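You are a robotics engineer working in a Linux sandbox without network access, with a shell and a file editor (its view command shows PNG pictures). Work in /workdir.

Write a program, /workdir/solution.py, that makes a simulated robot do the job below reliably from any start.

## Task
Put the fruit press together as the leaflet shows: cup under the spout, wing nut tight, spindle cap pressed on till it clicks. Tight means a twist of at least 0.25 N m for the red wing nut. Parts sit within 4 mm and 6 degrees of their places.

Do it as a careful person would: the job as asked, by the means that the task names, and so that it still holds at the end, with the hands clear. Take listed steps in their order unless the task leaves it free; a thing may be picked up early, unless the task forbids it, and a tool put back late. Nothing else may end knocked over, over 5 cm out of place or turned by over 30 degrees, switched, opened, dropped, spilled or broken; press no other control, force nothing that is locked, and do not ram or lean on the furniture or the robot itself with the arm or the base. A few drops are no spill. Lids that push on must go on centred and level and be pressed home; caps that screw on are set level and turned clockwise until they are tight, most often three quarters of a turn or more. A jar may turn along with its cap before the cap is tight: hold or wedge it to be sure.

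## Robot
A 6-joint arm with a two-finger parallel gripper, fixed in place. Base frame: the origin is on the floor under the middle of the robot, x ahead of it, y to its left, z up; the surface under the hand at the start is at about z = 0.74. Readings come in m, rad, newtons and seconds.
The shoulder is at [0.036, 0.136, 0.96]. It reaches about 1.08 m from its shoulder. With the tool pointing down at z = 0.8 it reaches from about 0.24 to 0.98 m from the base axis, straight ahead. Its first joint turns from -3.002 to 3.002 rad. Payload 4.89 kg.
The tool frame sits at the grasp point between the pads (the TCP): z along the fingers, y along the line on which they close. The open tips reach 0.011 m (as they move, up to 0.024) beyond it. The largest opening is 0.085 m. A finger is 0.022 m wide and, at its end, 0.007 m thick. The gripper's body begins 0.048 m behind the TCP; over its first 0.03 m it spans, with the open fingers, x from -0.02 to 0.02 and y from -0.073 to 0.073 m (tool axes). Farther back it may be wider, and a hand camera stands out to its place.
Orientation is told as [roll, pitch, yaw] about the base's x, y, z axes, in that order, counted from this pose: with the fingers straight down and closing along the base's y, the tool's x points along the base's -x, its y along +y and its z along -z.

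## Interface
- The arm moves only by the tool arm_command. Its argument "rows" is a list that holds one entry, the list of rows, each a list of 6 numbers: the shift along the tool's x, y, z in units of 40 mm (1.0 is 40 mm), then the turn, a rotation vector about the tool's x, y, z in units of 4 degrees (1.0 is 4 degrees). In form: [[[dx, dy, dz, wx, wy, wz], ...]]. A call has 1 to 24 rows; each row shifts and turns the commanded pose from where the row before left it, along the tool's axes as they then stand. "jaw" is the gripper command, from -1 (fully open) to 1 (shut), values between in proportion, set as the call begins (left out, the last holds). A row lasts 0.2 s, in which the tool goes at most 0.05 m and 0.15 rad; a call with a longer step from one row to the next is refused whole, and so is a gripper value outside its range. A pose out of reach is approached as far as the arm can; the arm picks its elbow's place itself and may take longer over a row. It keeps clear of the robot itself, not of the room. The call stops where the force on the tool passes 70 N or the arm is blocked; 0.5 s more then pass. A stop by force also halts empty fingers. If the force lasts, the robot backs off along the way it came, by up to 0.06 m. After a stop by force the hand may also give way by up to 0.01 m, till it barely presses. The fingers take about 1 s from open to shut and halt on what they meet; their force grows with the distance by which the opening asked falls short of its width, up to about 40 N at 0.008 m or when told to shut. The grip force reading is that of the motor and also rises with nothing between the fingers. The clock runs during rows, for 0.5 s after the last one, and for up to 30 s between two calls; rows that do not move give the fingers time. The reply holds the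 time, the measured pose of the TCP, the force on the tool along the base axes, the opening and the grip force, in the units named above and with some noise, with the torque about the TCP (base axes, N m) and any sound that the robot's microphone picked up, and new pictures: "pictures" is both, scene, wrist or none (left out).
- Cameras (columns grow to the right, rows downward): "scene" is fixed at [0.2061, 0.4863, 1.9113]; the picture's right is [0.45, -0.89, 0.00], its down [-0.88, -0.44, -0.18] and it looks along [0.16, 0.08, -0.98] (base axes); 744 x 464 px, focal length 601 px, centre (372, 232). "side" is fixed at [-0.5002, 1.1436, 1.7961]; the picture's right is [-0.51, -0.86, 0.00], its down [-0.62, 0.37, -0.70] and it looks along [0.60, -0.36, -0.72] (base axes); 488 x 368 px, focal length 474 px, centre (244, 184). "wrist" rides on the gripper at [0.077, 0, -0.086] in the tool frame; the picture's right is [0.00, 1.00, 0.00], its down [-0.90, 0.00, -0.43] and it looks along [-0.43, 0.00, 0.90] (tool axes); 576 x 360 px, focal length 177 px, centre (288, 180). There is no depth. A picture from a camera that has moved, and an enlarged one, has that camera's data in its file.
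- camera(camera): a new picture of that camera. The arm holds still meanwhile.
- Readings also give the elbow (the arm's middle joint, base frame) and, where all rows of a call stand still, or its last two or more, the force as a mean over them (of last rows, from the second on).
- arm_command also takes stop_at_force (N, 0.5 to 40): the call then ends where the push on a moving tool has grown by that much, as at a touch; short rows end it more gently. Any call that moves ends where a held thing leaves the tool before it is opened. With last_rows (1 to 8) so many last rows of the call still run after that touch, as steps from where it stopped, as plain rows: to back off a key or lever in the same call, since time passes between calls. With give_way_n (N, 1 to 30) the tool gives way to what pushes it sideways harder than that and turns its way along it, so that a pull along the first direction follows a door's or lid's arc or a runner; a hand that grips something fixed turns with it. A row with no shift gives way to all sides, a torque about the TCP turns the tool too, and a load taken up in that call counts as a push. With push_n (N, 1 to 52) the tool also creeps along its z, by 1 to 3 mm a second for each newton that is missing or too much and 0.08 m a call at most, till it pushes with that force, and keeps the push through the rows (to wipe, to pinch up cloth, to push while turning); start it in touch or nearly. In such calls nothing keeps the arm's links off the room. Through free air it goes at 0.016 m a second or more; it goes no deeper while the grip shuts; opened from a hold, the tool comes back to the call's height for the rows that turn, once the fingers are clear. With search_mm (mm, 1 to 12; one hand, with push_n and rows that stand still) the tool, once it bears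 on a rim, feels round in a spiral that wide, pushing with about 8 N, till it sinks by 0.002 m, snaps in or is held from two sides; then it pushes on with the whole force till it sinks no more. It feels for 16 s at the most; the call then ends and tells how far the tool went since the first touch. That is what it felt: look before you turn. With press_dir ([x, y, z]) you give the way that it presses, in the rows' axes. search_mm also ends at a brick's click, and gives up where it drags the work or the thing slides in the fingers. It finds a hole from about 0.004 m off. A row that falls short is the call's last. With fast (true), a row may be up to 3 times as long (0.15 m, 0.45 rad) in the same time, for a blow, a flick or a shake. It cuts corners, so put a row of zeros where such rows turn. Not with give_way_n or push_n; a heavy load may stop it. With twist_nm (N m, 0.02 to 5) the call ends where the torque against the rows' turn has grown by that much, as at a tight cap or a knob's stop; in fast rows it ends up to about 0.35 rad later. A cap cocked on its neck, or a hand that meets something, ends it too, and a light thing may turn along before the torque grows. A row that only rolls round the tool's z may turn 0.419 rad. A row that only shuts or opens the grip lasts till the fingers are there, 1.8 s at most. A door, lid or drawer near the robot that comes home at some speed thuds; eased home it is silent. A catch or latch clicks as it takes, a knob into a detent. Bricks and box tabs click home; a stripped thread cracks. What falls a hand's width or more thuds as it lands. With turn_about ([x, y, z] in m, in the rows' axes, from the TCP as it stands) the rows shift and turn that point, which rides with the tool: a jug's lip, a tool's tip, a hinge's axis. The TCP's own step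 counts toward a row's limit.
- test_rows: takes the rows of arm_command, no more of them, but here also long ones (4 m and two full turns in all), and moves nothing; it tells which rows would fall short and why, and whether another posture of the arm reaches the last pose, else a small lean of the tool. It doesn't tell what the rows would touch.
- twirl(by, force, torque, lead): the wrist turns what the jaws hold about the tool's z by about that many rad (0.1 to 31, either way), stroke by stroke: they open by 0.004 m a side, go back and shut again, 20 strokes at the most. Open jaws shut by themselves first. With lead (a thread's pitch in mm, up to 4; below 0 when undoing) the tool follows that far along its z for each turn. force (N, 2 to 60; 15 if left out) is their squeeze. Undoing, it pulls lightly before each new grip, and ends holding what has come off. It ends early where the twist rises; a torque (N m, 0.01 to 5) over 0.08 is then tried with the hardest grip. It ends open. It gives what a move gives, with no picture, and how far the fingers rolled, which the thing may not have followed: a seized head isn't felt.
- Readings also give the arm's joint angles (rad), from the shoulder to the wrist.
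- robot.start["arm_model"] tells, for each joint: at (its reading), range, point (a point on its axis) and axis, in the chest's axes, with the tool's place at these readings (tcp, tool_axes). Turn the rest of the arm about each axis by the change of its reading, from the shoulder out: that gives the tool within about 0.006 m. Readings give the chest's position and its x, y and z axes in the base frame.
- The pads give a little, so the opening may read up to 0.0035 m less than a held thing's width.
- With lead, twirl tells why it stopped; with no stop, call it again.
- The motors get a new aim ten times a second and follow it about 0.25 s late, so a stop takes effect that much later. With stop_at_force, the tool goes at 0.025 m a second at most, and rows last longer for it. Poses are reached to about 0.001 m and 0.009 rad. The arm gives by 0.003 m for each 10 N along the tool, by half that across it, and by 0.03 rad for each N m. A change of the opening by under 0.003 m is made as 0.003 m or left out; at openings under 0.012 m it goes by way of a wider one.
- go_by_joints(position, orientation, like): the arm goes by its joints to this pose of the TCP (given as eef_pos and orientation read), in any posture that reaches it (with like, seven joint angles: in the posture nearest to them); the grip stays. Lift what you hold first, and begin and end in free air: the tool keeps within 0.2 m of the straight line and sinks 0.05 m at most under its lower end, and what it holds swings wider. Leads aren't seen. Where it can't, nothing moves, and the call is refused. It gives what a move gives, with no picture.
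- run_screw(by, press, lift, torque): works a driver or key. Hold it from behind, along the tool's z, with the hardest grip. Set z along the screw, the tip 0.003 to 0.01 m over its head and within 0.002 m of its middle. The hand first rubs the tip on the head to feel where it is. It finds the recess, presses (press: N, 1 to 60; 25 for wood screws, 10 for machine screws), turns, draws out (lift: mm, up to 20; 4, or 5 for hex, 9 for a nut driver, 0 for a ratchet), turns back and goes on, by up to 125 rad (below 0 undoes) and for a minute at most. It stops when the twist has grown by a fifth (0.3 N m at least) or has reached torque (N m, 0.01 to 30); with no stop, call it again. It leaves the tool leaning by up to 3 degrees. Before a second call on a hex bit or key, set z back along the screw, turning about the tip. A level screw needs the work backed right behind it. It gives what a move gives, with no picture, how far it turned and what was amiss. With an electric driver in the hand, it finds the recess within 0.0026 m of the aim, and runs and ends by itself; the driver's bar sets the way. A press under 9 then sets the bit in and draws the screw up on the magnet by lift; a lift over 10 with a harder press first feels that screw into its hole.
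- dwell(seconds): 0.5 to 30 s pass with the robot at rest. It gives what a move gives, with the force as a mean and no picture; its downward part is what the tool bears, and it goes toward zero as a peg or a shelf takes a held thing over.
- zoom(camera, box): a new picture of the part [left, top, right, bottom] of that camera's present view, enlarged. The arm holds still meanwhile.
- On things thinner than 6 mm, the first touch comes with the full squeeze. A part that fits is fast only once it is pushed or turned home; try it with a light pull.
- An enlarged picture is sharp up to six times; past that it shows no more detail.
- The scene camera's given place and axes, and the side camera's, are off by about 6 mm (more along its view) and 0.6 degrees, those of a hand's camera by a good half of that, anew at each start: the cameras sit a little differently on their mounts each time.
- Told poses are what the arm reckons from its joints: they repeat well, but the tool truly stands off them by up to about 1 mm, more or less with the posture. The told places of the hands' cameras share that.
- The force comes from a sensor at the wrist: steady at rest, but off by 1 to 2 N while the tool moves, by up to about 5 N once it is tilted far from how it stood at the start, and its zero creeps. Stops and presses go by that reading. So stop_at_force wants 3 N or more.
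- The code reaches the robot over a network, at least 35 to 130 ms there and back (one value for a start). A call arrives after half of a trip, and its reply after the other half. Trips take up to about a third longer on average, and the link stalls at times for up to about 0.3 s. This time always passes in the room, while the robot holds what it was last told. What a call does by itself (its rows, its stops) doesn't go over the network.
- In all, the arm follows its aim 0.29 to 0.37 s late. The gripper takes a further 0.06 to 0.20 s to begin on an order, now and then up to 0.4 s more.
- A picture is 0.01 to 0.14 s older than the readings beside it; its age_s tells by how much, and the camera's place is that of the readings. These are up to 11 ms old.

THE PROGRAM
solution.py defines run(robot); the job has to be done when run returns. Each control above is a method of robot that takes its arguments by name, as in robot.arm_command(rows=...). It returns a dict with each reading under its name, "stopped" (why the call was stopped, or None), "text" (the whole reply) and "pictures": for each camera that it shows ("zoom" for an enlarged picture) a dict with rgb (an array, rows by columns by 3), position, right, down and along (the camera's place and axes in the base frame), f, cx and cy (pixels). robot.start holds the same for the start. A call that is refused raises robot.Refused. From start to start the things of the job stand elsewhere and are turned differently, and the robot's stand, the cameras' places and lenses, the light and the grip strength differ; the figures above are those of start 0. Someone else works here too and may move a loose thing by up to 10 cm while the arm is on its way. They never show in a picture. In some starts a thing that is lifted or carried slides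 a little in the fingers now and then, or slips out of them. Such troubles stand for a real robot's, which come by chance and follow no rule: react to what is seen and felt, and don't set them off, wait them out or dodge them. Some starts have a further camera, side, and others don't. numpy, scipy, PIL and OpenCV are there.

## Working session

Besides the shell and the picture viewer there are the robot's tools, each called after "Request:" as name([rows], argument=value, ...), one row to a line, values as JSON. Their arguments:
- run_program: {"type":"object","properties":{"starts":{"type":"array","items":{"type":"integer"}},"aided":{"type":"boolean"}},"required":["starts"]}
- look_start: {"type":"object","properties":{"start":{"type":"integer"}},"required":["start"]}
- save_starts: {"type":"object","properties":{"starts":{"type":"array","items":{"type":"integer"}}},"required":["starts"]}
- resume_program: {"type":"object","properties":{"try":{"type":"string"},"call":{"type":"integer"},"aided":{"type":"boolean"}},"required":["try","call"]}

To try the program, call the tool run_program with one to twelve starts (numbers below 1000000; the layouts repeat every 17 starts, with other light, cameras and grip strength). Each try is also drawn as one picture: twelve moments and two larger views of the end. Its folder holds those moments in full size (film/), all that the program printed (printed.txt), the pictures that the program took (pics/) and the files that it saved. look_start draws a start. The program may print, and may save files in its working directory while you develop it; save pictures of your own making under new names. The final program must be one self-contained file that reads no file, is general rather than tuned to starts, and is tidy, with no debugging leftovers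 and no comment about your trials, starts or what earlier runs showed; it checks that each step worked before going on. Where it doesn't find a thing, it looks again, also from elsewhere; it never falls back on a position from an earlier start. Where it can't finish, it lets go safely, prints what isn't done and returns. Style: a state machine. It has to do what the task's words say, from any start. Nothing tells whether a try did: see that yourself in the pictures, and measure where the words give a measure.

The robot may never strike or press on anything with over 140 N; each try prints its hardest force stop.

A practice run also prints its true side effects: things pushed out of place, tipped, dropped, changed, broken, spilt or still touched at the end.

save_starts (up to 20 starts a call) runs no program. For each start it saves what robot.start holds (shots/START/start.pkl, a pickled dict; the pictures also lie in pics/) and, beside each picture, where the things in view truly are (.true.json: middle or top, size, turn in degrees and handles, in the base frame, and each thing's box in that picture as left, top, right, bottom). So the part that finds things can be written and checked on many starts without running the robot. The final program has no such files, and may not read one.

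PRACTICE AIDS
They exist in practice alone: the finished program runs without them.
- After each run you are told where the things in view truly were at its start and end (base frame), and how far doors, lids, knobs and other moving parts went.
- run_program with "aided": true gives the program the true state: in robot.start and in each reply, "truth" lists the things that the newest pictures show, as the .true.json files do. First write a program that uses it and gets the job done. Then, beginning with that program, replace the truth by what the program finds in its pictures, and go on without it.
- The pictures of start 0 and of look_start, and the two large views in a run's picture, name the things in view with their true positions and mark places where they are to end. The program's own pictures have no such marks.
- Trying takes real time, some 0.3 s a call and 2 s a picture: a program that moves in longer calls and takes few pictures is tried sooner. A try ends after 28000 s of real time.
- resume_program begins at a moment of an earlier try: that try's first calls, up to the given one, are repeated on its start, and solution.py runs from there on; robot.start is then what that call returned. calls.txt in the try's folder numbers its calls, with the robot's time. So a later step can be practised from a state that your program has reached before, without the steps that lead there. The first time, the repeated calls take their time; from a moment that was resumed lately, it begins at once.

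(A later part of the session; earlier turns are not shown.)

```bash
cd /workdir && cat src/30_robot_model.py src/40_vision.py
```

```text
# ---------------------------------------------------------------- the robot's build

SHOULDER = np.array([60.0, 0.0, 960.0])
UPPER_ARM, FOREARM, SIDE_OFFSET, WRIST_LINK, TOOL_LENGTH = 425.0, 392.0, 134.0, 100.0, 242.0
REACH = 811.0
ROLL_RANGE = 2.95
FULL_OPENING = 85.3
CAMERA_MOUNT = pose((76.7, 0, -86.0), (0, -np.arcsin(0.4303), 0)) @ flat(0, 0, 0, np.pi / 2)

Posture = namedtuple('Posture', 'swing stretch roll joints')


def posture(tool):
    """The arm for a tool pose: first joint, distance from shoulder to wrist, last joint, and where the joints lie."""
    wrist = tool[:3, 3] - TOOL_LENGTH * tool[:3, 2] - SHOULDER
    swing = np.arctan2(wrist[1], wrist[0]) - np.arcsin(SIDE_OFFSET / max(np.hypot(*wrist[:2]), SIDE_OFFSET))
    side = heading(swing + np.pi / 2)
    back = unit(np.cross(side, tool[:3, 2]))
    knuckle = wrist + WRIST_LINK * back
    end = knuckle - SIDE_OFFSET * side
    stretch = np.linalg.norm(end)
    along = min((UPPER_ARM ** 2 - FOREARM ** 2 + stretch ** 2) / (2 * stretch), UPPER_ARM)
    elbow = (along * end + np.sqrt(UPPER_ARM ** 2 - along ** 2) * np.cross(end, side)) / stretch
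    roll = -np.arctan2(np.cross(tool[:3, 0], back) @ tool[:3, 2], tool[:3, 0] @ back)
    return Posture(swing, stretch, roll, SHOULDER + np.array([wrist + 90 * tool[:3, 2], wrist, knuckle, end, elbow]))


def reachable(tool):
    arm = posture(tool)
    return 300 < arm.stretch < REACH and abs(arm.roll) < ROLL_RANGE and tool[2, 2] < -0.4


def drawn_in(tool):
    """The pose, moved toward the robot as far as it takes to reach it."""
    for _ in range(100):
        arm = posture(tool)
        if arm.stretch < REACH:
            break
        tool = shifted(tool, -4 * heading(arm.swing))
    return tool


def fingertip(opening):
    """How far the fingers' ends lie beyond the TCP."""
    return np.sqrt(57.5 ** 2 - (37 - (FULL_OPENING - opening) / 2) ** 2) - 33


@functools.lru_cache(maxsize=None)
def hand_shape(opening):
    half, tip = opening / 2, fingertip(opening)

    def link(first, last, radius, depths):
        return [(side * depth, y + radius * np.cos(a), z + radius * np.sin(a)) for side in (-1, 1)
                for (y, z), depth in zip((first, last), depths) for a in (np.arange(8) + 0.5) * np.pi / 4]

    pad = [(side * x, y, z) for side in (-1, 1) for y in (half, half + 6.6)
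           for x, z in ((11, tip - 37.5), (11, tip - 2.5), (8.5, tip))]
    joint, pin = (half + 8.3, tip - 44.5), (half + 26, tip - 50.5)
    finger = [pad, box((-7.3, 7.3), (half + 6.6, half + 13.8), (tip - 38, tip - 6)), link(joint, pin, 6, (7.5, 7.5)),
              link(joint, (13.2, -77.5), 6, (13.5, 20)), link(pin, (61, tip - 94 - opening / 15), 6, (13, 13))]
    body = [np.vstack([box((-12, 12), (-22, 22), (-49,)), box((-24, 24), (-42, 42), (-83, -100))]),
            lathe([(38, -95), (38, -150)], 12), box((-54, -32), (-17, 17), (-121, -82))]
    stalk = [box((30, 95), (-13, 13), (-125, -88))]
    return Shape(black=around(finger, 2) + body, camera=stalk)
# ---------------------------------------------------------------- seeing

# Bounds on log(red / green), log(blue / green) and log(brightness), each counted from the room's grey.
COLOURS = {
    'red': ((0.6, -0.5, -2.5), (2.5, 0.25, 1)),
    'blue': ((-2, 0.15, -3.5), (-0.1, 2, 1)),
    'oak': ((0.17, -0.6, -1.8), (0.42, -0.26, 0.3)),
    'walnut': ((0.18, -0.33, -1.8), (0.55, -0.09, 0.1)),
    'pine': ((0.05, -0.4, -1), (0.21, -0.15, 0.7)),
    'white': ((-0.08, -0.16, 0.05), (0.1, 0.05, 2)),
    'ink': ((0.02, -0.6, -2), (2.5, -0.07, 0.15)),
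    'iron': ((-0.12, -0.1, -1.6), (0.1, 0.14, -0.27)),
    'black': ((-0.25, -0.3, -9), (0.25, 0.3, -1.1)),
}

# How far a thing may stand from where it is thought to be, along and about its pivot's axes, which three of
# these six ways are searched, and the offsets from which the search sets out.
Play = namedtuple('Play', 'spread ways starts', defaults=[[np.eye(4)]])
ON_TABLE = Play(np.array([15, 15, 0.01, 1e-4, 1e-4, 0.2]), [0, 1, 5])
SEATED = Play(np.array([1.5, 1.5, 0.01, 0.01, 0.01, 0.05]), [0, 1, 5])
THREADED = Play(np.array([0.5, 0.5, 5, 0.01, 0.01, 0.2]), [0, 2, 5],
                [flat(0, 0, up, i * np.pi / 16) for up in (-4, 0, 4) for i in range(-8, 8)])
ANY_WAY = Play(np.array([6, 6, 6, 0.08, 0.08, 0.15]), [0, 1, 2])
UPRIGHT = Play(np.array([3, 3, 0.01, 1e-4, 1e-4, 1e-4]), [0, 1, 5])
CAMERA_PLAY = np.array([4, 4, 4, 0.007, 0.007, 0.007])

Sighting = namedtuple('Sighting', 'mark thing')
LIKELY = 0.3


def grey_of(picture):
    return np.median(np.log(picture['rgb'].reshape(-1, 3) + 6.0), axis=0)


def camera_pose(picture):
    axes = Rotation.from_matrix(np.c_[picture['right'], picture['down'], picture['along']])
    return pose(1000 * np.asarray(picture['position']), axes.as_rotvec())


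def sample(image, pixels):
    """The image's values at sub-pixel places of any array shape; 0 outside it."""
    rows = pixels.reshape(len(pixels), -1, 2).astype(np.float32)
    return cv2.remap(image, rows, None, cv2.INTER_LINEAR).reshape(pixels.shape[:-1] + image.shape[2:])


class View:
    """A picture, its camera, and the things such as the hand that stand in its way."""

    def __init__(self, picture, correction, grey, screens=()):
        self.place = camera_pose(picture) @ correction
        self.focal, self.centre = picture['f'], np.array([picture['cx'], picture['cy']]) - 0.5
        self.rgb, self.grey, self.screens = picture['rgb'].astype(np.float32), grey, list(screens)
        self.size = np.array(self.rgb.shape[1::-1])
        self.tint, self.memo = None, {}
        logs = cv2.GaussianBlur(np.log(self.rgb + 20), (0, 0), 0.9)
        self.slopes = cv2.Sobel(logs, -1, 1, 0, scale=0.1125), cv2.Sobel(logs, -1, 0, 1, scale=0.1125)

    @property
    def eye(self):
        return self.place[:3, 3]

    def project(self, points):
        local = carry(inverse(self.place), points)
        return local[..., :2] / np.maximum(local[..., 2:], 1.0) * self.focal + self.centre

    def rays(self, pixels):
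        rays = np.c_[(pixels - self.centre) / self.focal, np.ones(len(pixels))] @ self.place[:3, :3].T
        return rays / np.linalg.norm(rays, axis=1)[:, None]

    def shows(self, pixels):
        return ((pixels > 3) & (pixels < self.size - 4)).all(-1)

    def scale(self, thing):
        """Pixels to the mm at a thing."""
        return self.focal / np.linalg.norm(thing.middle - self.eye)

    def edges(self, blur):
        """Per pixel, the edges' direction there as cosine and sine of the doubled angle, times their clearness."""
        if blur not in self.memo:
            along_x, along_y = self.slopes
            doubled = np.dstack([(along_y ** 2 - along_x ** 2).sum(2), -2 * (along_x * along_y).sum(2)])
            doubled /= np.linalg.norm(doubled, axis=2, keepdims=True) + 0.05 ** 2
            self.memo[blur] = cv2.GaussianBlur(doubled, (0, 0), blur)
        return self.memo[blur]

    def tones(self):
        """Per pixel, the three numbers by which colours are told."""
        logs = np.log(cv2.GaussianBlur(self.rgb, (0, 0), 1) + 6) - self.grey
        return np.float32(logs @ np.array([[1, -1, 0], [0, -1, 1], [1 / 3, 1 / 3, 1 / 3]]).T)

    def colour(self, name, shade=0.0):
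        """A mask of the pixels that have that colour, allowing for so much of shade or shine."""
        if (name, shade) not in self.memo:
            low, high = np.array(COLOURS[name]) + [(0, 0, -shade), (0, 0, shade / 2)]
            self.memo[name, shade] = cv2.inRange(self.tones, low, high).astype(np.float32) / 255
        return self.memo[name, shade]

    def tinted(self, thing):
        """The view with only those edges that have the thing's hue on one side."""
        view, points = copy.copy(self), surface(self, thing)[0]
        if len(points):
            hue = np.median(sample(self.tones, self.project(points)), axis=0)[:2]
            apart = np.linalg.norm(self.tones[..., :2] - hue, axis=2) / max(0.5 * np.linalg.norm(hue), 0.15)
            view.tint = cv2.GaussianBlur(1 / (1 + apart ** 6), (0, 0), 1.5)
        return view

    def cover(self, things):
        """A mask of the pixels that these things and the screens fill."""
        mask = np.zeros(self.rgb.shape[:2], np.uint8)
        for thing in list(things) + self.screens:
            for corners in (carry(thing.place, solid) for solid in thing.shape.solids):
                if ((corners - self.eye) @ self.place[:3, 2]).min() > 10:
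                    cv2.fillConvexPoly(mask, cv2.convexHull(np.round(self.project(corners)).astype(np.int32)), 1)
        return mask

    def unhidden(self, points, others):
        """Which of the points lie in the picture with nothing in front of them."""
        free = self.shows(self.project(points))
        away = np.linalg.norm(points - self.eye, axis=1)
        rays = (points - self.eye) / away[:, None]
        for other in self.screens + list(others):
            to = other.middle - self.eye
            near = free & ((rays @ to) ** 2 > to @ to - other.shape.radius ** 2)
            if near.any():
                free[near] = other.cast(self.eye, rays[near])[0] > away[near] - 1.5
        return free


class Outline:
    """Points on those edges of a thing that a view shows, in the thing's own frame."""

    def __init__(self, view, thing, others=(), most=500, spacing=3):
        self.view, self.thing = view, thing
        shape, eye = thing.shape, carry(inverse(thing.place), view.eye)
        first, last = shape.corners[shape.edge_ends.T]
        facing = np.einsum('ekc,ec->ek', shape.edge_normals, eye - first) > 0
        sharp = shape.edge_normals.prod(1).sum(1) < 0.93
        edges = np.flatnonzero((facing[:, 0] != facing[:, 1]) | (sharp & facing.any(1)))
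        first, span = first[edges], (last - first)[edges]
        lengths = np.linalg.norm(np.cross(span, first - eye), axis=1) / ((first - eye) ** 2).sum(1) * view.focal
        ends = np.cumsum(lengths)
        marks = np.arange(1, ends[-1], max(spacing, ends[-1] / most / 4))
        k = np.searchsorted(ends, marks)
        points, span = first[k] + span[k] * (1 - (ends[k] - marks) / lengths[k])[:, None], span[k]

        # An edge is real, and not a seam between two solids, where depth or slope differs on its two sides.
        side = np.cross(points - eye, span)
        side *= 0.04 / np.linalg.norm(side, axis=1)[:, None]
        rays = np.vstack([points + side, points - side]) - eye
        away = np.linalg.norm(rays, axis=1)
        depth, normal, _ = shape.cast(eye, rays / away[:, None])
        behind, normal = (depth - away).reshape(2, -1), normal.reshape(2, -1, 3)
        real = (abs(behind.min(0)) < 0.6) & ((behind.max(0) > 2) | (normal.prod(0).sum(1) < 0.87))
        points, span = points[real], span[real]
        seen = view.unhidden(carry(thing.place, points), [other for other in others if other is not thing])
        self.points, self.tangents = points[seen], span[seen] / np.linalg.norm(span[seen], axis=1)[:, None]
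        self.seen = seen.sum() / max(len(seen), 1)

    def pixels(self):
        """Where the points lie in the picture, and the edges' normals there."""
        pixels = self.view.project(carry(self.thing.place, self.points))
        along = self.view.project(carry(self.thing.place, self.points + 0.01 * self.tangents)) - pixels
        return pixels, along[:, ::-1] * (-1, 1) / (np.linalg.norm(along, axis=1)[:, None] + 1e-12)

    def match(self, reach):
        """For each point: the picture's normal, how many pixels along it the real edge lies, and its weight."""
        pixels, normals = self.pixels()
        steps = np.arange(-2 * reach, 2 * reach + 0.1, 0.5)
        line = pixels[:, None] + steps[:, None] * normals[:, None]
        beside = 1.5 * normals[:, None, ::-1] * (-1, 1)
        slopes = [sum(sample(slope, line + k * beside) for k in (-1, 0, 1)) / 3 for slope in self.view.slopes]
        profile = np.linalg.norm(slopes[0] * normals[:, :1, None] + slopes[1] * normals[:, 1:, None], axis=-1)
        aligned = (profile ** 2 / (np.square(slopes).sum((0, 3)) + 1e-9))[:, 1:-1] ** 4
        left, here, right = profile[:, :-2], profile[:, 1:-1], profile[:, 2:]
        peak = (here >= left) * (here > right) * aligned
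        if self.view.tint is not None:
            peak *= np.maximum(*(sample(self.view.tint, line[:, 1:-1] + k * normals[:, None]) for k in (-3, 3)))
        merit = peak * here / (here + 0.08) * np.exp(-0.5 * (steps[1:-1] / reach) ** 2)
        best = np.arange(len(merit)), merit.argmax(1)
        left, here, right = left[best], here[best], right[best]
        offsets = steps[1:-1][best[1]] + 0.25 * ((left - right) / np.minimum(left - 2 * here + right, -1e-9)).clip(-1, 1)
        return normals, offsets, peak[best] * here ** 2 / (here ** 2 + 0.03 ** 2)

    def support(self):
        """The share of the outline under which the picture has an edge."""
        if len(self.points) < 8:
            return 0.0
        leeway = max(1.0, 0.5 * self.view.scale(self.thing))
        _, offsets, weights = self.match(leeway)
        return np.mean(np.exp(-(offsets / leeway) ** 4) * np.sqrt(weights))


def fit(things, views, others, play, reaches=(1.5, 1, 0.7, 0.5), camera_play=None):
    """Moves the things till their outlines lie on the views' edges, which are sought within each reach in turn.

    With camera_play the views' common camera moves too, and its move is returned."""
    def states():
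        return [thing.place @ thing.pivot for thing in things] + [camera]

    camera = np.eye(4)
    priors = states()
    spreads = np.concatenate([play.spread] * len(things) + [np.full(6, 1e-9) if camera_play is None else camera_play])
    for turn, reach in enumerate(reaches):
        if turn % 3 == 0:
            outlines = [(i, Outline(view, thing, others)) for i, thing in enumerate(things) for view in views]
        moved = [inverse(prior) @ now for prior, now in zip(priors, states())]
        normal = np.diag(spreads ** -2.0)
        pull = -np.concatenate([np.r_[T[:3, 3], turn_of(T)] for T in moved]) / spreads ** 2
        for i, outline in outlines:
            if len(outline.points) < 8:
                continue
            view, thing = outline.view, outline.thing
            pixels = np.clip(reach * view.scale(thing), 1.2, 30)
            across, offsets, weights = outline.match(pixels)
            weights *= (1 + (offsets / (0.7 * pixels)) ** 2) ** -2 / pixels ** 2
            relative = inverse(view.place) @ thing.place
            local = carry(relative, outline.points)
            rate = np.c_[across, -(across * local[:, :2]).sum(1) / local[:, 2]] * view.focal / local[:, 2:]
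            own = rate @ (relative @ thing.pivot)[:3, :3]
            levers = carry(inverse(thing.pivot), outline.points)
            slope = np.c_[own, np.cross(levers, own), -rate, -np.cross(local, rate)]
            index = np.r_[6 * i:6 * i + 6, -6:0]
            normal[np.ix_(index, index)] += slope.T @ (slope * weights[:, None])
            pull[index] += slope.T @ (weights * offsets)
        *steps, camera_step = [pose(s[:3], s[3:]) for s in np.linalg.solve(normal, pull).reshape(-1, 6)]
        for thing, step in zip(things, steps):
            thing.place = thing.place @ thing.pivot @ step @ inverse(thing.pivot)
        camera = camera @ camera_step
        for view in views:
            view.place = view.place @ camera_step
    return camera


def settle(thing, view, others, play, span):
    """Searches within a span, from coarse to fine, for the place at which the outline meets the most edges."""
    outline, spacing, scale = Outline(view, thing, others, most=200), span / 3, view.scale(thing)
    points = carry(inverse(thing.pivot), outline.points)
    grid = np.zeros((343, 6))
    grid[:, play.ways] = list(itertools.product(range(-3, 4), repeat=3))
    grid[:, 3:] /= max(40, np.linalg.norm(points, axis=1).max(initial=0))
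    while len(points) >= 8 and spacing > max(0.4, 0.4 / scale):
        steps = spacing * grid
        moved = points @ Rotation.from_rotvec(-steps[:, 3:]).as_matrix() + steps[:, None, :3]
        edges = sample(view.edges(np.ceil(spacing * scale) / 2), view.project(carry(thing.place @ thing.pivot, moved)))
        merit = -((edges @ (1, -1j)) * (outline.pixels()[1] @ (1, 1j)) ** 2).real.mean(1)
        best = steps[np.argmax(merit - 1e-4 * np.linalg.norm(grid, axis=1))]
        thing.place = thing.place @ thing.pivot @ pose(best[:3], best[3:]) @ inverse(thing.pivot)
        spacing /= 3


def surface(view, thing, others=(), most=60):
    """Points on the thing's visible surface, and the names of their colours."""
    corners = view.project(thing.corners).clip(0, view.size)
    pixels = np.stack(np.meshgrid(*np.linspace(corners.min(0), corners.max(0), most).T), -1).reshape(-1, 2)
    rays = view.rays(pixels)
    depth, _, solid = thing.cast(view.eye, rays)
    hit = (solid >= 0) & np.isin(thing.shape.colours[solid], list(COLOURS))
    points, names = view.eye + rays[hit] * depth[hit, None], thing.shape.colours[solid[hit]]
    seen = view.unhidden(points, [other for other in others if other is not thing])
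    return points[seen], names[seen]


def colour_share(view, thing, others=()):
    """The share of the thing's visible surface that has the right colour."""
    points, names = surface(view, thing, others, 30)
    right = [sample(view.colour(name, 0.5), view.project(points[names == name])).sum() for name in set(names)]
    return sum(right) / max(len(points), 1)


def marks_from_above(thing, step):
    """What the thing shows from straight above: per channel, points about its middle and their values."""
    size = int(2 * thing.shape.radius / step) + 4
    above = dict(position=(thing.middle + 1e4 * Z) / 1000, right=X, down=-Y, along=-Z, f=1e4 / step,
                 cx=size / 2 + 4, cy=size / 2 + 4, rgb=np.zeros((size + 8, size + 8, 3)))
    view = View(above, np.eye(4), 0)
    points, names = surface(view, thing)
    marks = {name: (points[names == name], np.ones((names == name).sum()) / (names == name).sum() / len(set(names))) for name in set(names)}
    outline = Outline(view, thing, spacing=0.7)
    along = outline.tangents @ thing.place[:3, :3].T @ (1, 1j, 0)
    marks['edge'] = carry(thing.place, outline.points), along ** 2 / len(along)
    return {name: (points - thing.middle * (1, 1, 0), values) for name, (points, values) in marks.items()}


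def guesses(view, thing, known, area, step, count):
    """The places in an area (centre, radius) where the view's colours and edges best resemble the thing's."""
    half = int(thing.shape.radius / step) + 2
    cells = int(area[1] / step) + half
    offsets = np.arange(-cells, cells + 1) * step
    ground = np.stack(np.meshgrid(area[0][0] + offsets, area[0][1] + offsets, [0]), -1)[:, :, 0]
    unexplained = 1 - view.cover(known)
    blur = step * view.focal / np.linalg.norm(view.eye - (*area[0][:2], TABLE)) / 2

    def plan(name, height):
        pixels = view.project(ground + height * Z)
        if name != 'edge':
            image = sample(view.colour(name) * unexplained, pixels)
            return image - 0.8 * cv2.GaussianBlur(image, (0, 0), half / 3)
        edges = sample(view.edges(blur) * unexplained[..., None], pixels) @ (1, 1j)
        x_axis = np.gradient(pixels, axis=1) @ (1, 1j)
        return max(1, blur) * edges * np.exp(-2j * np.angle(x_axis))

    turns = thing.kind.turns if tilt_of(thing.place) < 0.3 else 1
    yaws = wrap(np.arange(0, 40, turns or 40) * np.pi / 20) / (turns or 1)
    if thing.kind is LEAFLET:
        yaws = np.arctan2(area[0][1], area[0][0]) + np.linspace(-0.9, 0.9, 29)
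    merit = np.zeros((len(yaws),) + ground.shape[:2], np.float32)
    for name, (points, values) in marks_from_above(thing, step).items():
        levels = np.round(points[:, 2] / (4 * step))
        for level in set(levels):
            image, layer = plan(name, points[levels == level, 2].mean()), levels == level
            for i, yaw in enumerate(yaws):
                column, row, _ = np.round(carry(flat(0, 0, 0, yaw), points[layer]) / step + half).astype(int).T
                kernel = np.zeros((2 * half + 1,) * 2, complex)
                np.add.at(kernel, (row, column), values[layer] * np.exp(2j * yaw * (name == 'edge')))
                merit[i] += cv2.filter2D(np.float32(image.real), -1, kernel.real)
                if name == 'edge':
                    merit[i] -= cv2.filter2D(np.float32(image.imag), -1, kernel.imag)

    merit *= np.hypot(*np.meshgrid(offsets, offsets)) < area[1]
    found = []
    while len(found) < count and merit.max() > 0.15:
        i, row, column = np.unravel_index(merit.argmax(), merit.shape)
        found.append(flat(*ground[row, column, :2], 0, yaws[i]) @ shifted(thing.place, -thing.middle * (1, 1, 0)))
        apart = abs(np.arange(len(yaws)) - i)
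        merit[np.ix_(np.minimum(apart, len(yaws) - apart) <= len(yaws) // 8,
                     abs(offsets - offsets[row]) < half * step / 2, abs(offsets - offsets[column]) < half * step / 2)] = 0
    return found


def likeness(view, thing, others):
    """From 0 to 1, how well the view bears out that the thing is at its place."""
    outline = Outline(view, thing, others)
    return outline.support() * np.sqrt(colour_share(view, thing, others)) * min(1, 2 * outline.seen)


def refined(view, thing, others, play, span):
    """A copy of the thing, fitted to the view within a span of its place, with its likeness."""
    trial = copy.copy(thing)
    settle(trial, view, others, play, span)
    fit([trial], [view], others, play)
    if not thing.kind.turns:
        trial.place = trial.place @ flat(0, 0, 0, -yaw_of(inverse(thing.place) @ trial.place))
    return Sighting(likeness(view, trial, others), trial)


def in_hand(view, part, tool, opening):
    """The likeliest sighting of a held part, which may have slid down between the pads or turned on them."""
    def sighting(place, reaches):
        held = Thing(crosswise, place)
        held.pivot = inverse(part.place) @ pads
        fit([held], [view], (), Play(np.array([2, 0.3, 3, sway, 0.06, sway]), []), reaches)
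        mark = Outline(view, held).support() * sample(view.tint, view.project(carry(held.place, face))).mean() ** 2
        slide = held.place @ held.pivot
        doubt = np.linalg.norm((slide - pads)[:3, 3] * (0.025, 0.025, 0.005)) + 0.5 * gap(pads, slide)[1]
        return Sighting(mark - doubt, part.at(held.place))

    view, face = view.tinted(part), carry(inverse(part.place), surface(view, part)[0])
    pads, across = tool @ pose((fingertip(opening) - 8) * Z), part.place[:3, :3].T @ tool[:3, 1]
    crosswise, sway = part.shape.with_edges_along(across), np.ptp(part.shape.corners @ across) / 4000
    turns = [turn * Y for turn in (0, -0.04, 0.04, -0.08, 0.08)] + [sway * way for way in (X, -X, Z, -Z) if sway > 0.02]
    starts = [shifted(pads @ pose(turn=turn) @ inverse(pads) @ part.place, -down * Z) for down in (0, 3, 6, 9) for turn in turns]
    best = likeliest([sighting(place, (2.5, 2, 1.5, 1, 0.7, 0.5)) for place in starts])
    return likeliest([best, sighting(best.thing.place, (4, 3, 2, 1.5, 1, 0.7, 0.5))])


def let_down(view, part, others, play, height):
    """The likeliest sighting of a part that was let go at its place, but may be caught up to so high, or aslant."""
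    seated = likeliest([refined(view, part.at(part.place @ start), others, play, 4) for start in play.starts])
    if not height:
        return seated
    starts = [pose(up * Z, 0.09 * way) for up in np.arange(2, height, 5) for way in (0 * X, X, -X, Y, -Y)]
    mark, caught = likeliest([refined(view, part.at(part.place @ start), others, ANY_WAY, 4) for start in starts])
    offset = inverse(part.place) @ caught.place
    return Sighting(mark, caught) if mark > seated.mark + 0.17 and (offset[2, 3] > 3.5 or tilt_of(offset) > 0.06) else seated


def detect(view, thing, known, area, count=5):
    """Sightings of a resting thing wherever in the area the view may show it."""
    step = max(2.0, thing.shape.radius / 25)
    return [refined(view, thing.at(place), known, ON_TABLE, max(1.5 * step, 0.08 * thing.shape.radius))
            for place in guesses(view, thing, known, area, step, count)]


def likeliest(sightings):
    return max(sightings, key=lambda sighting: sighting.mark)
```

```bash
cd /workdir && cat src/50_planning.py src/60_arm.py
```

```text
# ---------------------------------------------------------------- planning

# How the hand holds a part: the tool's pose in the part's frame, the pinch, and how far the tool leans.
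Hold = namedtuple('Hold', 'tool pinch pitch')
LET_GO = 3.5


def hand_at(tool, opening):
    return Thing(hand_shape(round(opening)), tool)


def room(tool, opening, things, load=None, within=25):
    """The least room that the hand, the arm and a held thing (placed in the tool's frame) have among the things."""
    joints = posture(tool).joints
    arm = np.vstack([np.linspace(a, b, 6) for a, b in zip(joints, joints[1:])])
    moving = [hand_at(tool, opening)] + ([load.at(tool @ load.place)] if load else [])
    least = min([arm[:, 2].min() - 65 - TABLE] + [part.corners[:, 2].min() - TABLE for part in moving])
    for thing in things:
        least = min([least, thing.distance(arm, within + 65) - 65] + [part.apart(thing, within) for part in moving])
    return least


def holds(kind, pitches):
    for pinch, pitch, flip in itertools.product(kind.pinches, pitches, (1, -1)):
        down = carry(pose(turn=pitch * pinch.across), pinch.down)
        corner = max(10 * np.cos(pitch) + 8.5 * abs(np.sin(pitch)), 7.5 * np.cos(pitch) + 11 * abs(np.sin(pitch)))
        pad_middle = pinch.tip - corner * pinch.down
        yield Hold(frame(pad_middle - (fingertip(pinch.width) - 10) * down, flip * pinch.across, down), pinch, pitch)


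def awkwardness(tool, opening, lift, things, tightest=0.3):
    """What it costs to put the hand there and to lift it so high; infinite if it has less room than the tightest."""
    if not (reachable(tool) and reachable(shifted(tool, lift * Z))):
        return np.inf
    free, arm = np.inf, posture(tool)
    for up in np.arange(0, lift, 20):
        free = min(free, room(shifted(tool, up * Z), opening, things, within=15))
        if free < tightest:
            return np.inf
    return 6 / (max(free, 0) + 1) + max(0, arm.stretch - 760) / 40 + 0.2 * abs(arm.roll)


def best_hold(thing, goals, hover, things, leans=(0, 15, 30, 45)):
    """The least awkward hold that serves both where the thing lies and at one of the goals, with that goal."""
    options = []
    for lean in np.radians(leans):
        costs = {}
        for hold in holds(thing.kind, {-lean, lean}):
            cost = 6 * abs(hold.pitch) + awkwardness(thing.place @ hold.tool, hold.pinch.opening, 25, things)
            for goal in goals if cost < np.inf else ():
                key = tuple(np.round(goal @ hold.tool, 2).ravel())
                if key not in costs:
                    costs[key] = awkwardness(goal @ hold.tool, hold.pinch.width + LET_GO, hover, things, -1.2)
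                options.append((cost + costs[key], hold, goal))
        cost, hold, goal = min(options, key=lambda option: option[0], default=(np.inf, None, None))
        if cost < 6 * (lean + 0.5):
            break
    return (hold, goal) if cost < np.inf else None


def swing(start, end):
    """Poses along an arc round the shoulder that turn the wrist the way round in which its range allows."""
    first, last = posture(start), posture(end)
    sweep = wrap(last.swing - first.swing)
    twist = first.roll - last.roll
    unswung = turned(turned(end, -twist * Z, end[:3, 3]), -sweep * Z, SHOULDER)
    count = int(max(gap(start, end)[0] / 40, (abs(sweep + twist) + gap(start, unswung)[1]) / 0.14)) + 1
    way = [(between(start, unswung, i / count), i / count) for i in range(count + 1)]
    return [drawn_in(turned(turned(T, share * twist * Z, T[:3, 3]), share * sweep * Z, SHOULDER)) for T, share in way]


def route(start, end, opening, things, load=None):
    """The lowest level way from above one pose to above another that passes clear of the things."""
    lowest = max(start[2, 3], end[2, 3])
    for height in np.arange(lowest, TABLE + 460, 25):
        way = swing(*(shifted(T, (height - T[2, 3]) * Z) for T in (start, end)))
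        margins = np.minimum(18, 6 + np.array([min(gap(T, way[0])[0], gap(T, way[-1])[0]) for T in way]) / 4)
        if all(room(T, opening, things, load, 20) > margin for T, margin in zip(way, margins)):
            return way
    return swing(*(shifted(T, (max(lowest, TABLE + 460) - T[2, 3]) * Z) for T in (start, end)))


def lifted_clear(tool, opening, things, load=None):
    """The pose, drawn within reach and lifted till it is clear of the things."""
    while room(drawn_in(tool), opening, things, load) < 20 and tool[2, 3] < TABLE + 460:
        tool = shifted(tool, 20 * Z)
    return drawn_in(tool)


def vantage(point, height, roll, things):
    """A clear tool pose over a point, at least so high, with the wrist at about that roll."""
    level = frame((*point[:2], height), np.cross(Z, heading(np.arctan2(point[1], point[0]))), -Z)
    return lifted_clear(turned(level, (posture(level).roll - roll) * Z, level[:3, 3]), FULL_OPENING, things)


def sighting_pose(tool, point):
    """The pose, shifted sideways till the camera sees the point along the fingers, and so past what they hold."""
    away = point - carry(tool, CAMERA_MOUNT[:3, 3])
    return shifted(tool, away - tool[:3, 2] * away[2] / tool[2, 2])
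# ---------------------------------------------------------------- the robot

STILL = [0.0] * 6
ROW_SECONDS = 0.2
GIVE_PER_NEWTON = 0.3


class Interrupted(Exception):
    """A move didn't get to its end, or a held part was lost."""


class Arm:
    """Moves the tool by poses. `tool` is where it was last sent, set right by each picture of the wrist camera."""

    def __init__(self, robot):
        self.robot, self.pinched_to, self.sounds = robot, None, ''
        self.note(robot.start)
        self.tool = self.measured

    def note(self, reply):
        self.reply = reply
        axes = Rotation.from_euler('xyz', reply['orientation']) * Rotation.from_rotvec(np.pi * Y)
        self.measured = pose(1000 * np.array(reply['eef_pos']), axes.as_rotvec())
        self.opening = 1000 * reply['grip_width']
        self.force, self.torque = np.array(reply['force']), np.array(reply['wrist_torque'])
        self.sounds += str(reply.get('heard', ''))

    @property
    def holding(self):
        return self.pinched_to is not None and self.opening > self.pinched_to + 1.8

    def send(self, rows, **options):
        held = self.holding
        self.note(self.robot.arm_command(rows=[rows], **options))
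        if held and not self.holding:
            self.tool = self.measured
            raise Interrupted('the part has left the fingers')

    def follow(self, way, speed=220, spin=1.6, **options):
        """Goes through the poses at a speed in mm/s and rad/s. A move that feels its way tells if it got there."""
        steps = [self.tool]
        for target in way:
            start = steps[-1]
            distance, angle = gap(start, target)
            rolls = distance < 0.1 and start[:3, 2] @ target[:3, 2] > 0.999999
            turn = ROW_SECONDS * min(spin, 2.0 if rolls or options.get('fast') else 0.72)
            count = int(np.ceil(max(distance / (speed * ROW_SECONDS), angle / turn) - 1e-4))
            steps += [between(start, target, (i + 1) / count) for i in range(count)]
        for first in range(0, len(steps) - 1, 23):
            part = steps[first:first + 24]
            moves = [inverse(a) @ b for a, b in zip(part, part[1:])]
            self.send([[*map(float, T[:3, 3] / 40), *map(float, turn_of(T) / np.radians(4))] for T in moves] + [STILL],
                      **options)
            distance, angle = gap(self.measured, part[-1])
            if self.reply['stopped'] or distance > 8 or angle > 0.06:
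                self.tool = self.measured
                if options.keys() & {'stop_at_force', 'twist_nm'}:
                    return False
                raise Interrupted(self.reply['stopped'] or 'the arm fell short')
            self.tool = part[-1]
        return True

    def move(self, target, **options):
        return self.follow([target], **options)

    def rise(self, height, **options):
        """Straight up, and in toward the robot where the arm is too short for that."""
        count = int(height / 40) + 1
        self.follow([drawn_in(shifted(self.tool, height * (i + 1) / count * Z)) for i in range(count)], **options)

    def travel(self, target, things, load=None):
        """Up, across and down to the target, or as near to it as the arm reaches."""
        way = route(self.tool, target, self.opening, things, load)
        ups = np.arange(0, way[0][2, 3] - self.tool[2, 3], 40)
        downs = np.arange(0, way[0][2, 3] - target[2, 3], 40)[::-1]
        self.follow([drawn_in(shifted(self.tool, up * Z)) for up in ups[1:]] + way
                    + [drawn_in(shifted(target, up * Z)) for up in downs])

    def twist(self, angle, spin, **options):
        """Rolls the tool clockwise, and tells if it got that far."""
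        count = min(int(abs(angle) / (spin * ROW_SECONDS)) + 1, 24)
        self.send([[0, 0, 0, 0, 0, float(angle / count / np.radians(4))]] * count, **options)
        self.tool = shifted(self.tool, (self.measured - self.tool)[2, 3] * Z)
        self.tool = self.tool @ flat(0, 0, 0, yaw_of(inverse(self.tool) @ self.measured))
        return not self.reply['stopped']

    def push(self, force):
        """Presses downward with so many newtons, and eases off again."""
        self.send([STILL] * 6, push_n=force)
        self.tool = shifted(self.measured, -GIVE_PER_NEWTON * self.force[2] * Z)
        self.move(self.measured, speed=40)

    def open_to(self, opening):
        self.pinched_to = None
        self.send([STILL], jaw=float(np.interp(opening, (0, 7.6, 20.8, 42.8, FULL_OPENING), (1, 0.8, 0.5, 0, -1))))

    def pinch(self, width, squeeze):
        """Shuts the fingers on a thing, and tells if it is as wide as it should be."""
        self.open_to(width - squeeze)
        self.pinched_to = max(width - squeeze, 0)
        return self.holding and abs(self.opening - width) < 4


class Cameras:
    def __init__(self, robot, arm):
        self.robot, self.arm = robot, arm
        self.whole = robot.start['pictures']
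        self.corrections = {name: np.eye(4) for name in self.whole}
        self.greys = {name: grey_of(picture) for name, picture in self.whole.items()}

    def look(self, name, points=None):
        """A new view from that camera, enlarged to frame the points if there are any."""
        if points is None:
            picture = self.robot.camera(camera=name)['pictures'][name]
        else:
            whole = View(self.whole[name], self.corrections[name], 0)
            if name == 'wrist':
                whole.place = self.arm.tool @ CAMERA_MOUNT @ self.corrections[name]
            pixels = whole.project(points).clip(0, whole.size)
            size = whole.size * np.clip((np.ptp(pixels, axis=0) / whole.size).max(), 0.3, 1)
            corner = np.clip((pixels.min(0) + pixels.max(0) - size) / 2, 0, whole.size - size)
            picture = self.robot.zoom(camera=name, box=[int(v) for v in (*corner, *(corner + size))])['pictures']['zoom']
        if name == 'wrist':
            self.arm.tool = camera_pose(picture) @ inverse(CAMERA_MOUNT)
        return View(picture, self.corrections[name], self.greys[name], [hand_at(self.arm.tool, self.arm.opening)])


def about(things, margin):
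    """Points that frame the things with a margin."""
    corners = np.vstack([thing.corners[::max(1, len(thing.corners) // 100)] for thing in things])
    return np.vstack([corners + margin * heading(a) for a in np.arange(4) * np.pi / 2])
```

```bash
cd /workdir && cat src/65_world.py
```

```text
# ---------------------------------------------------------------- what is known of the table

MOVED = 125.0


class World:
    """The things that have been found, with their places."""

    def __init__(self):
        self.things, self.footprints, self.mirages = [], [], []

    def all_of(self, kind):
        return [thing for thing in self.things if thing.kind is kind]

    def first(self, kind):
        return self.all_of(kind)[0]

    def without(self, *things):
        return [thing for thing in self.things if thing not in things]

    def riders(self, base):
        return [rider for thing in self.things if thing.carrier is base for rider in [thing] + self.riders(thing)]

    def put(self, base, place):
        """Notes a new place for a thing and for all that rides on it."""
        move = place @ inverse(base.place)
        for thing in [base] + self.riders(base):
            thing.place = move @ thing.place

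    def take(self, thing):
        self.things = self.without(thing, *self.riders(thing))

    def refute(self, thing):
        """Strikes out a thing that isn't where it was thought to be."""
        self.take(thing)
        self.mirages.append(thing)

    def spot(self, kind, sights, count):
        """Adds the likeliest things of a kind that the views, each with its area, show, till there are so many."""
        def coincide(a, b):
            return np.linalg.norm(a.middle - b.middle) < 15

        model = Thing(kind.shape, flat(0, 0, TABLE), kind)
        slots = RACK_SLOTS if kind is RACK else []
        model = joined(model, [Thing(STAVE.shape, model.place @ slot) for slot in slots])
        found = [sighting for view, area in sights for sighting in detect(view, model, self.things, area)]
        found.sort(key=lambda seen: sum(m.kind is kind and coincide(m, seen.thing) for m in self.mirages) - seen.mark)
        for mark, thing in found:
            free = all(thing.apart(other, 1) > -3 and not coincide(thing, other) for other in self.things)
            if free and mark > LIKELY and len(self.all_of(kind)) < count:
                thing = Thing(kind.shape, thing.place, kind)
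                self.things += [thing] + [Thing(STAVE.shape, thing.place @ slot, STAVE, thing) for slot in slots]
                self.footprints += list(thing.corners[:, :2])

    def locate(self, thing, view, span, radius=0, play=ON_TABLE):
        """Sets right the place of a thing and its riders, sought within a span and, with a radius, farther off.

        Tells whether the view shows it. Of its riders, only the staves in its own slots count as part of it."""
        riders = self.riders(thing)
        loose = [rider for rider in riders if rider.kind is not STAVE or rider.carrier is not thing]
        own, others = joined(thing, riders, loose), self.without(thing, *riders)
        found = [refined(view, own.at(own.place @ start), others, play, span) for start in play.starts]
        if radius:
            far = detect(view, joined(thing, riders), others, (own.middle, radius), 4)
            found += [refined(view, own.at(seen.place), others, play, 3) for _, seen in far] if loose else far
        mark, best = likeliest(found)
        if mark > LIKELY:
            self.put(thing, best.place)
        return mark > LIKELY

    def centre(self, view):
        """Sets the stand right by the end of its spindle, and the cage on it by its own outline."""
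        stand = self.first(STAND)
        end, riders = Thing(SPINDLE_END, stand.place), self.riders(stand)
        settle(end, view, riders, UPRIGHT, 3)
        fit([end], [view], riders, UPRIGHT)
        if Outline(view, end, riders).support() > 0.45:
            self.put(stand, shifted(stand.place, end.middle - carry(stand.place, SPINDLE_END.middle)))
        for cage in (rider for rider in riders if rider.kind is CAGE):
            self.locate(cage, view, 2, play=SEATED)

    def watch(self, view, centre):
        """Checks the things round another one that the view shows, and finds those again that have been moved."""
        for thing in self.without(centre):
            near = thing.carrier is None and thing.kind is not LEAFLET and thing.apart(centre, 130) < 130
            if near and view.shows(view.project(thing.corners)).mean() > 0.7 and not self.locate(thing, view, 12):
                self.locate(thing, view, 12, MOVED)

    def clearings(self, thing, spots, yaws, margin, avoid=()):
        """Upright places for a thing, with its middle over one of the spots, on the table and clear of all else."""
        table = cv2.convexHull(np.float32(self.footprints))
        for spot, yaw in itertools.product(spots, yaws):
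            there = thing.at(flat(*spot[:2], TABLE, yaw) @ pose(-thing.shape.middle * (1, 1, 0)))
            if (all(cv2.pointPolygonTest(table, corner[:2], True) > -5 for corner in there.corners[::5])
                    and all(there.apart(other, margin + 1) > margin for other in [*self.without(thing), *avoid])):
                yield there.place
```

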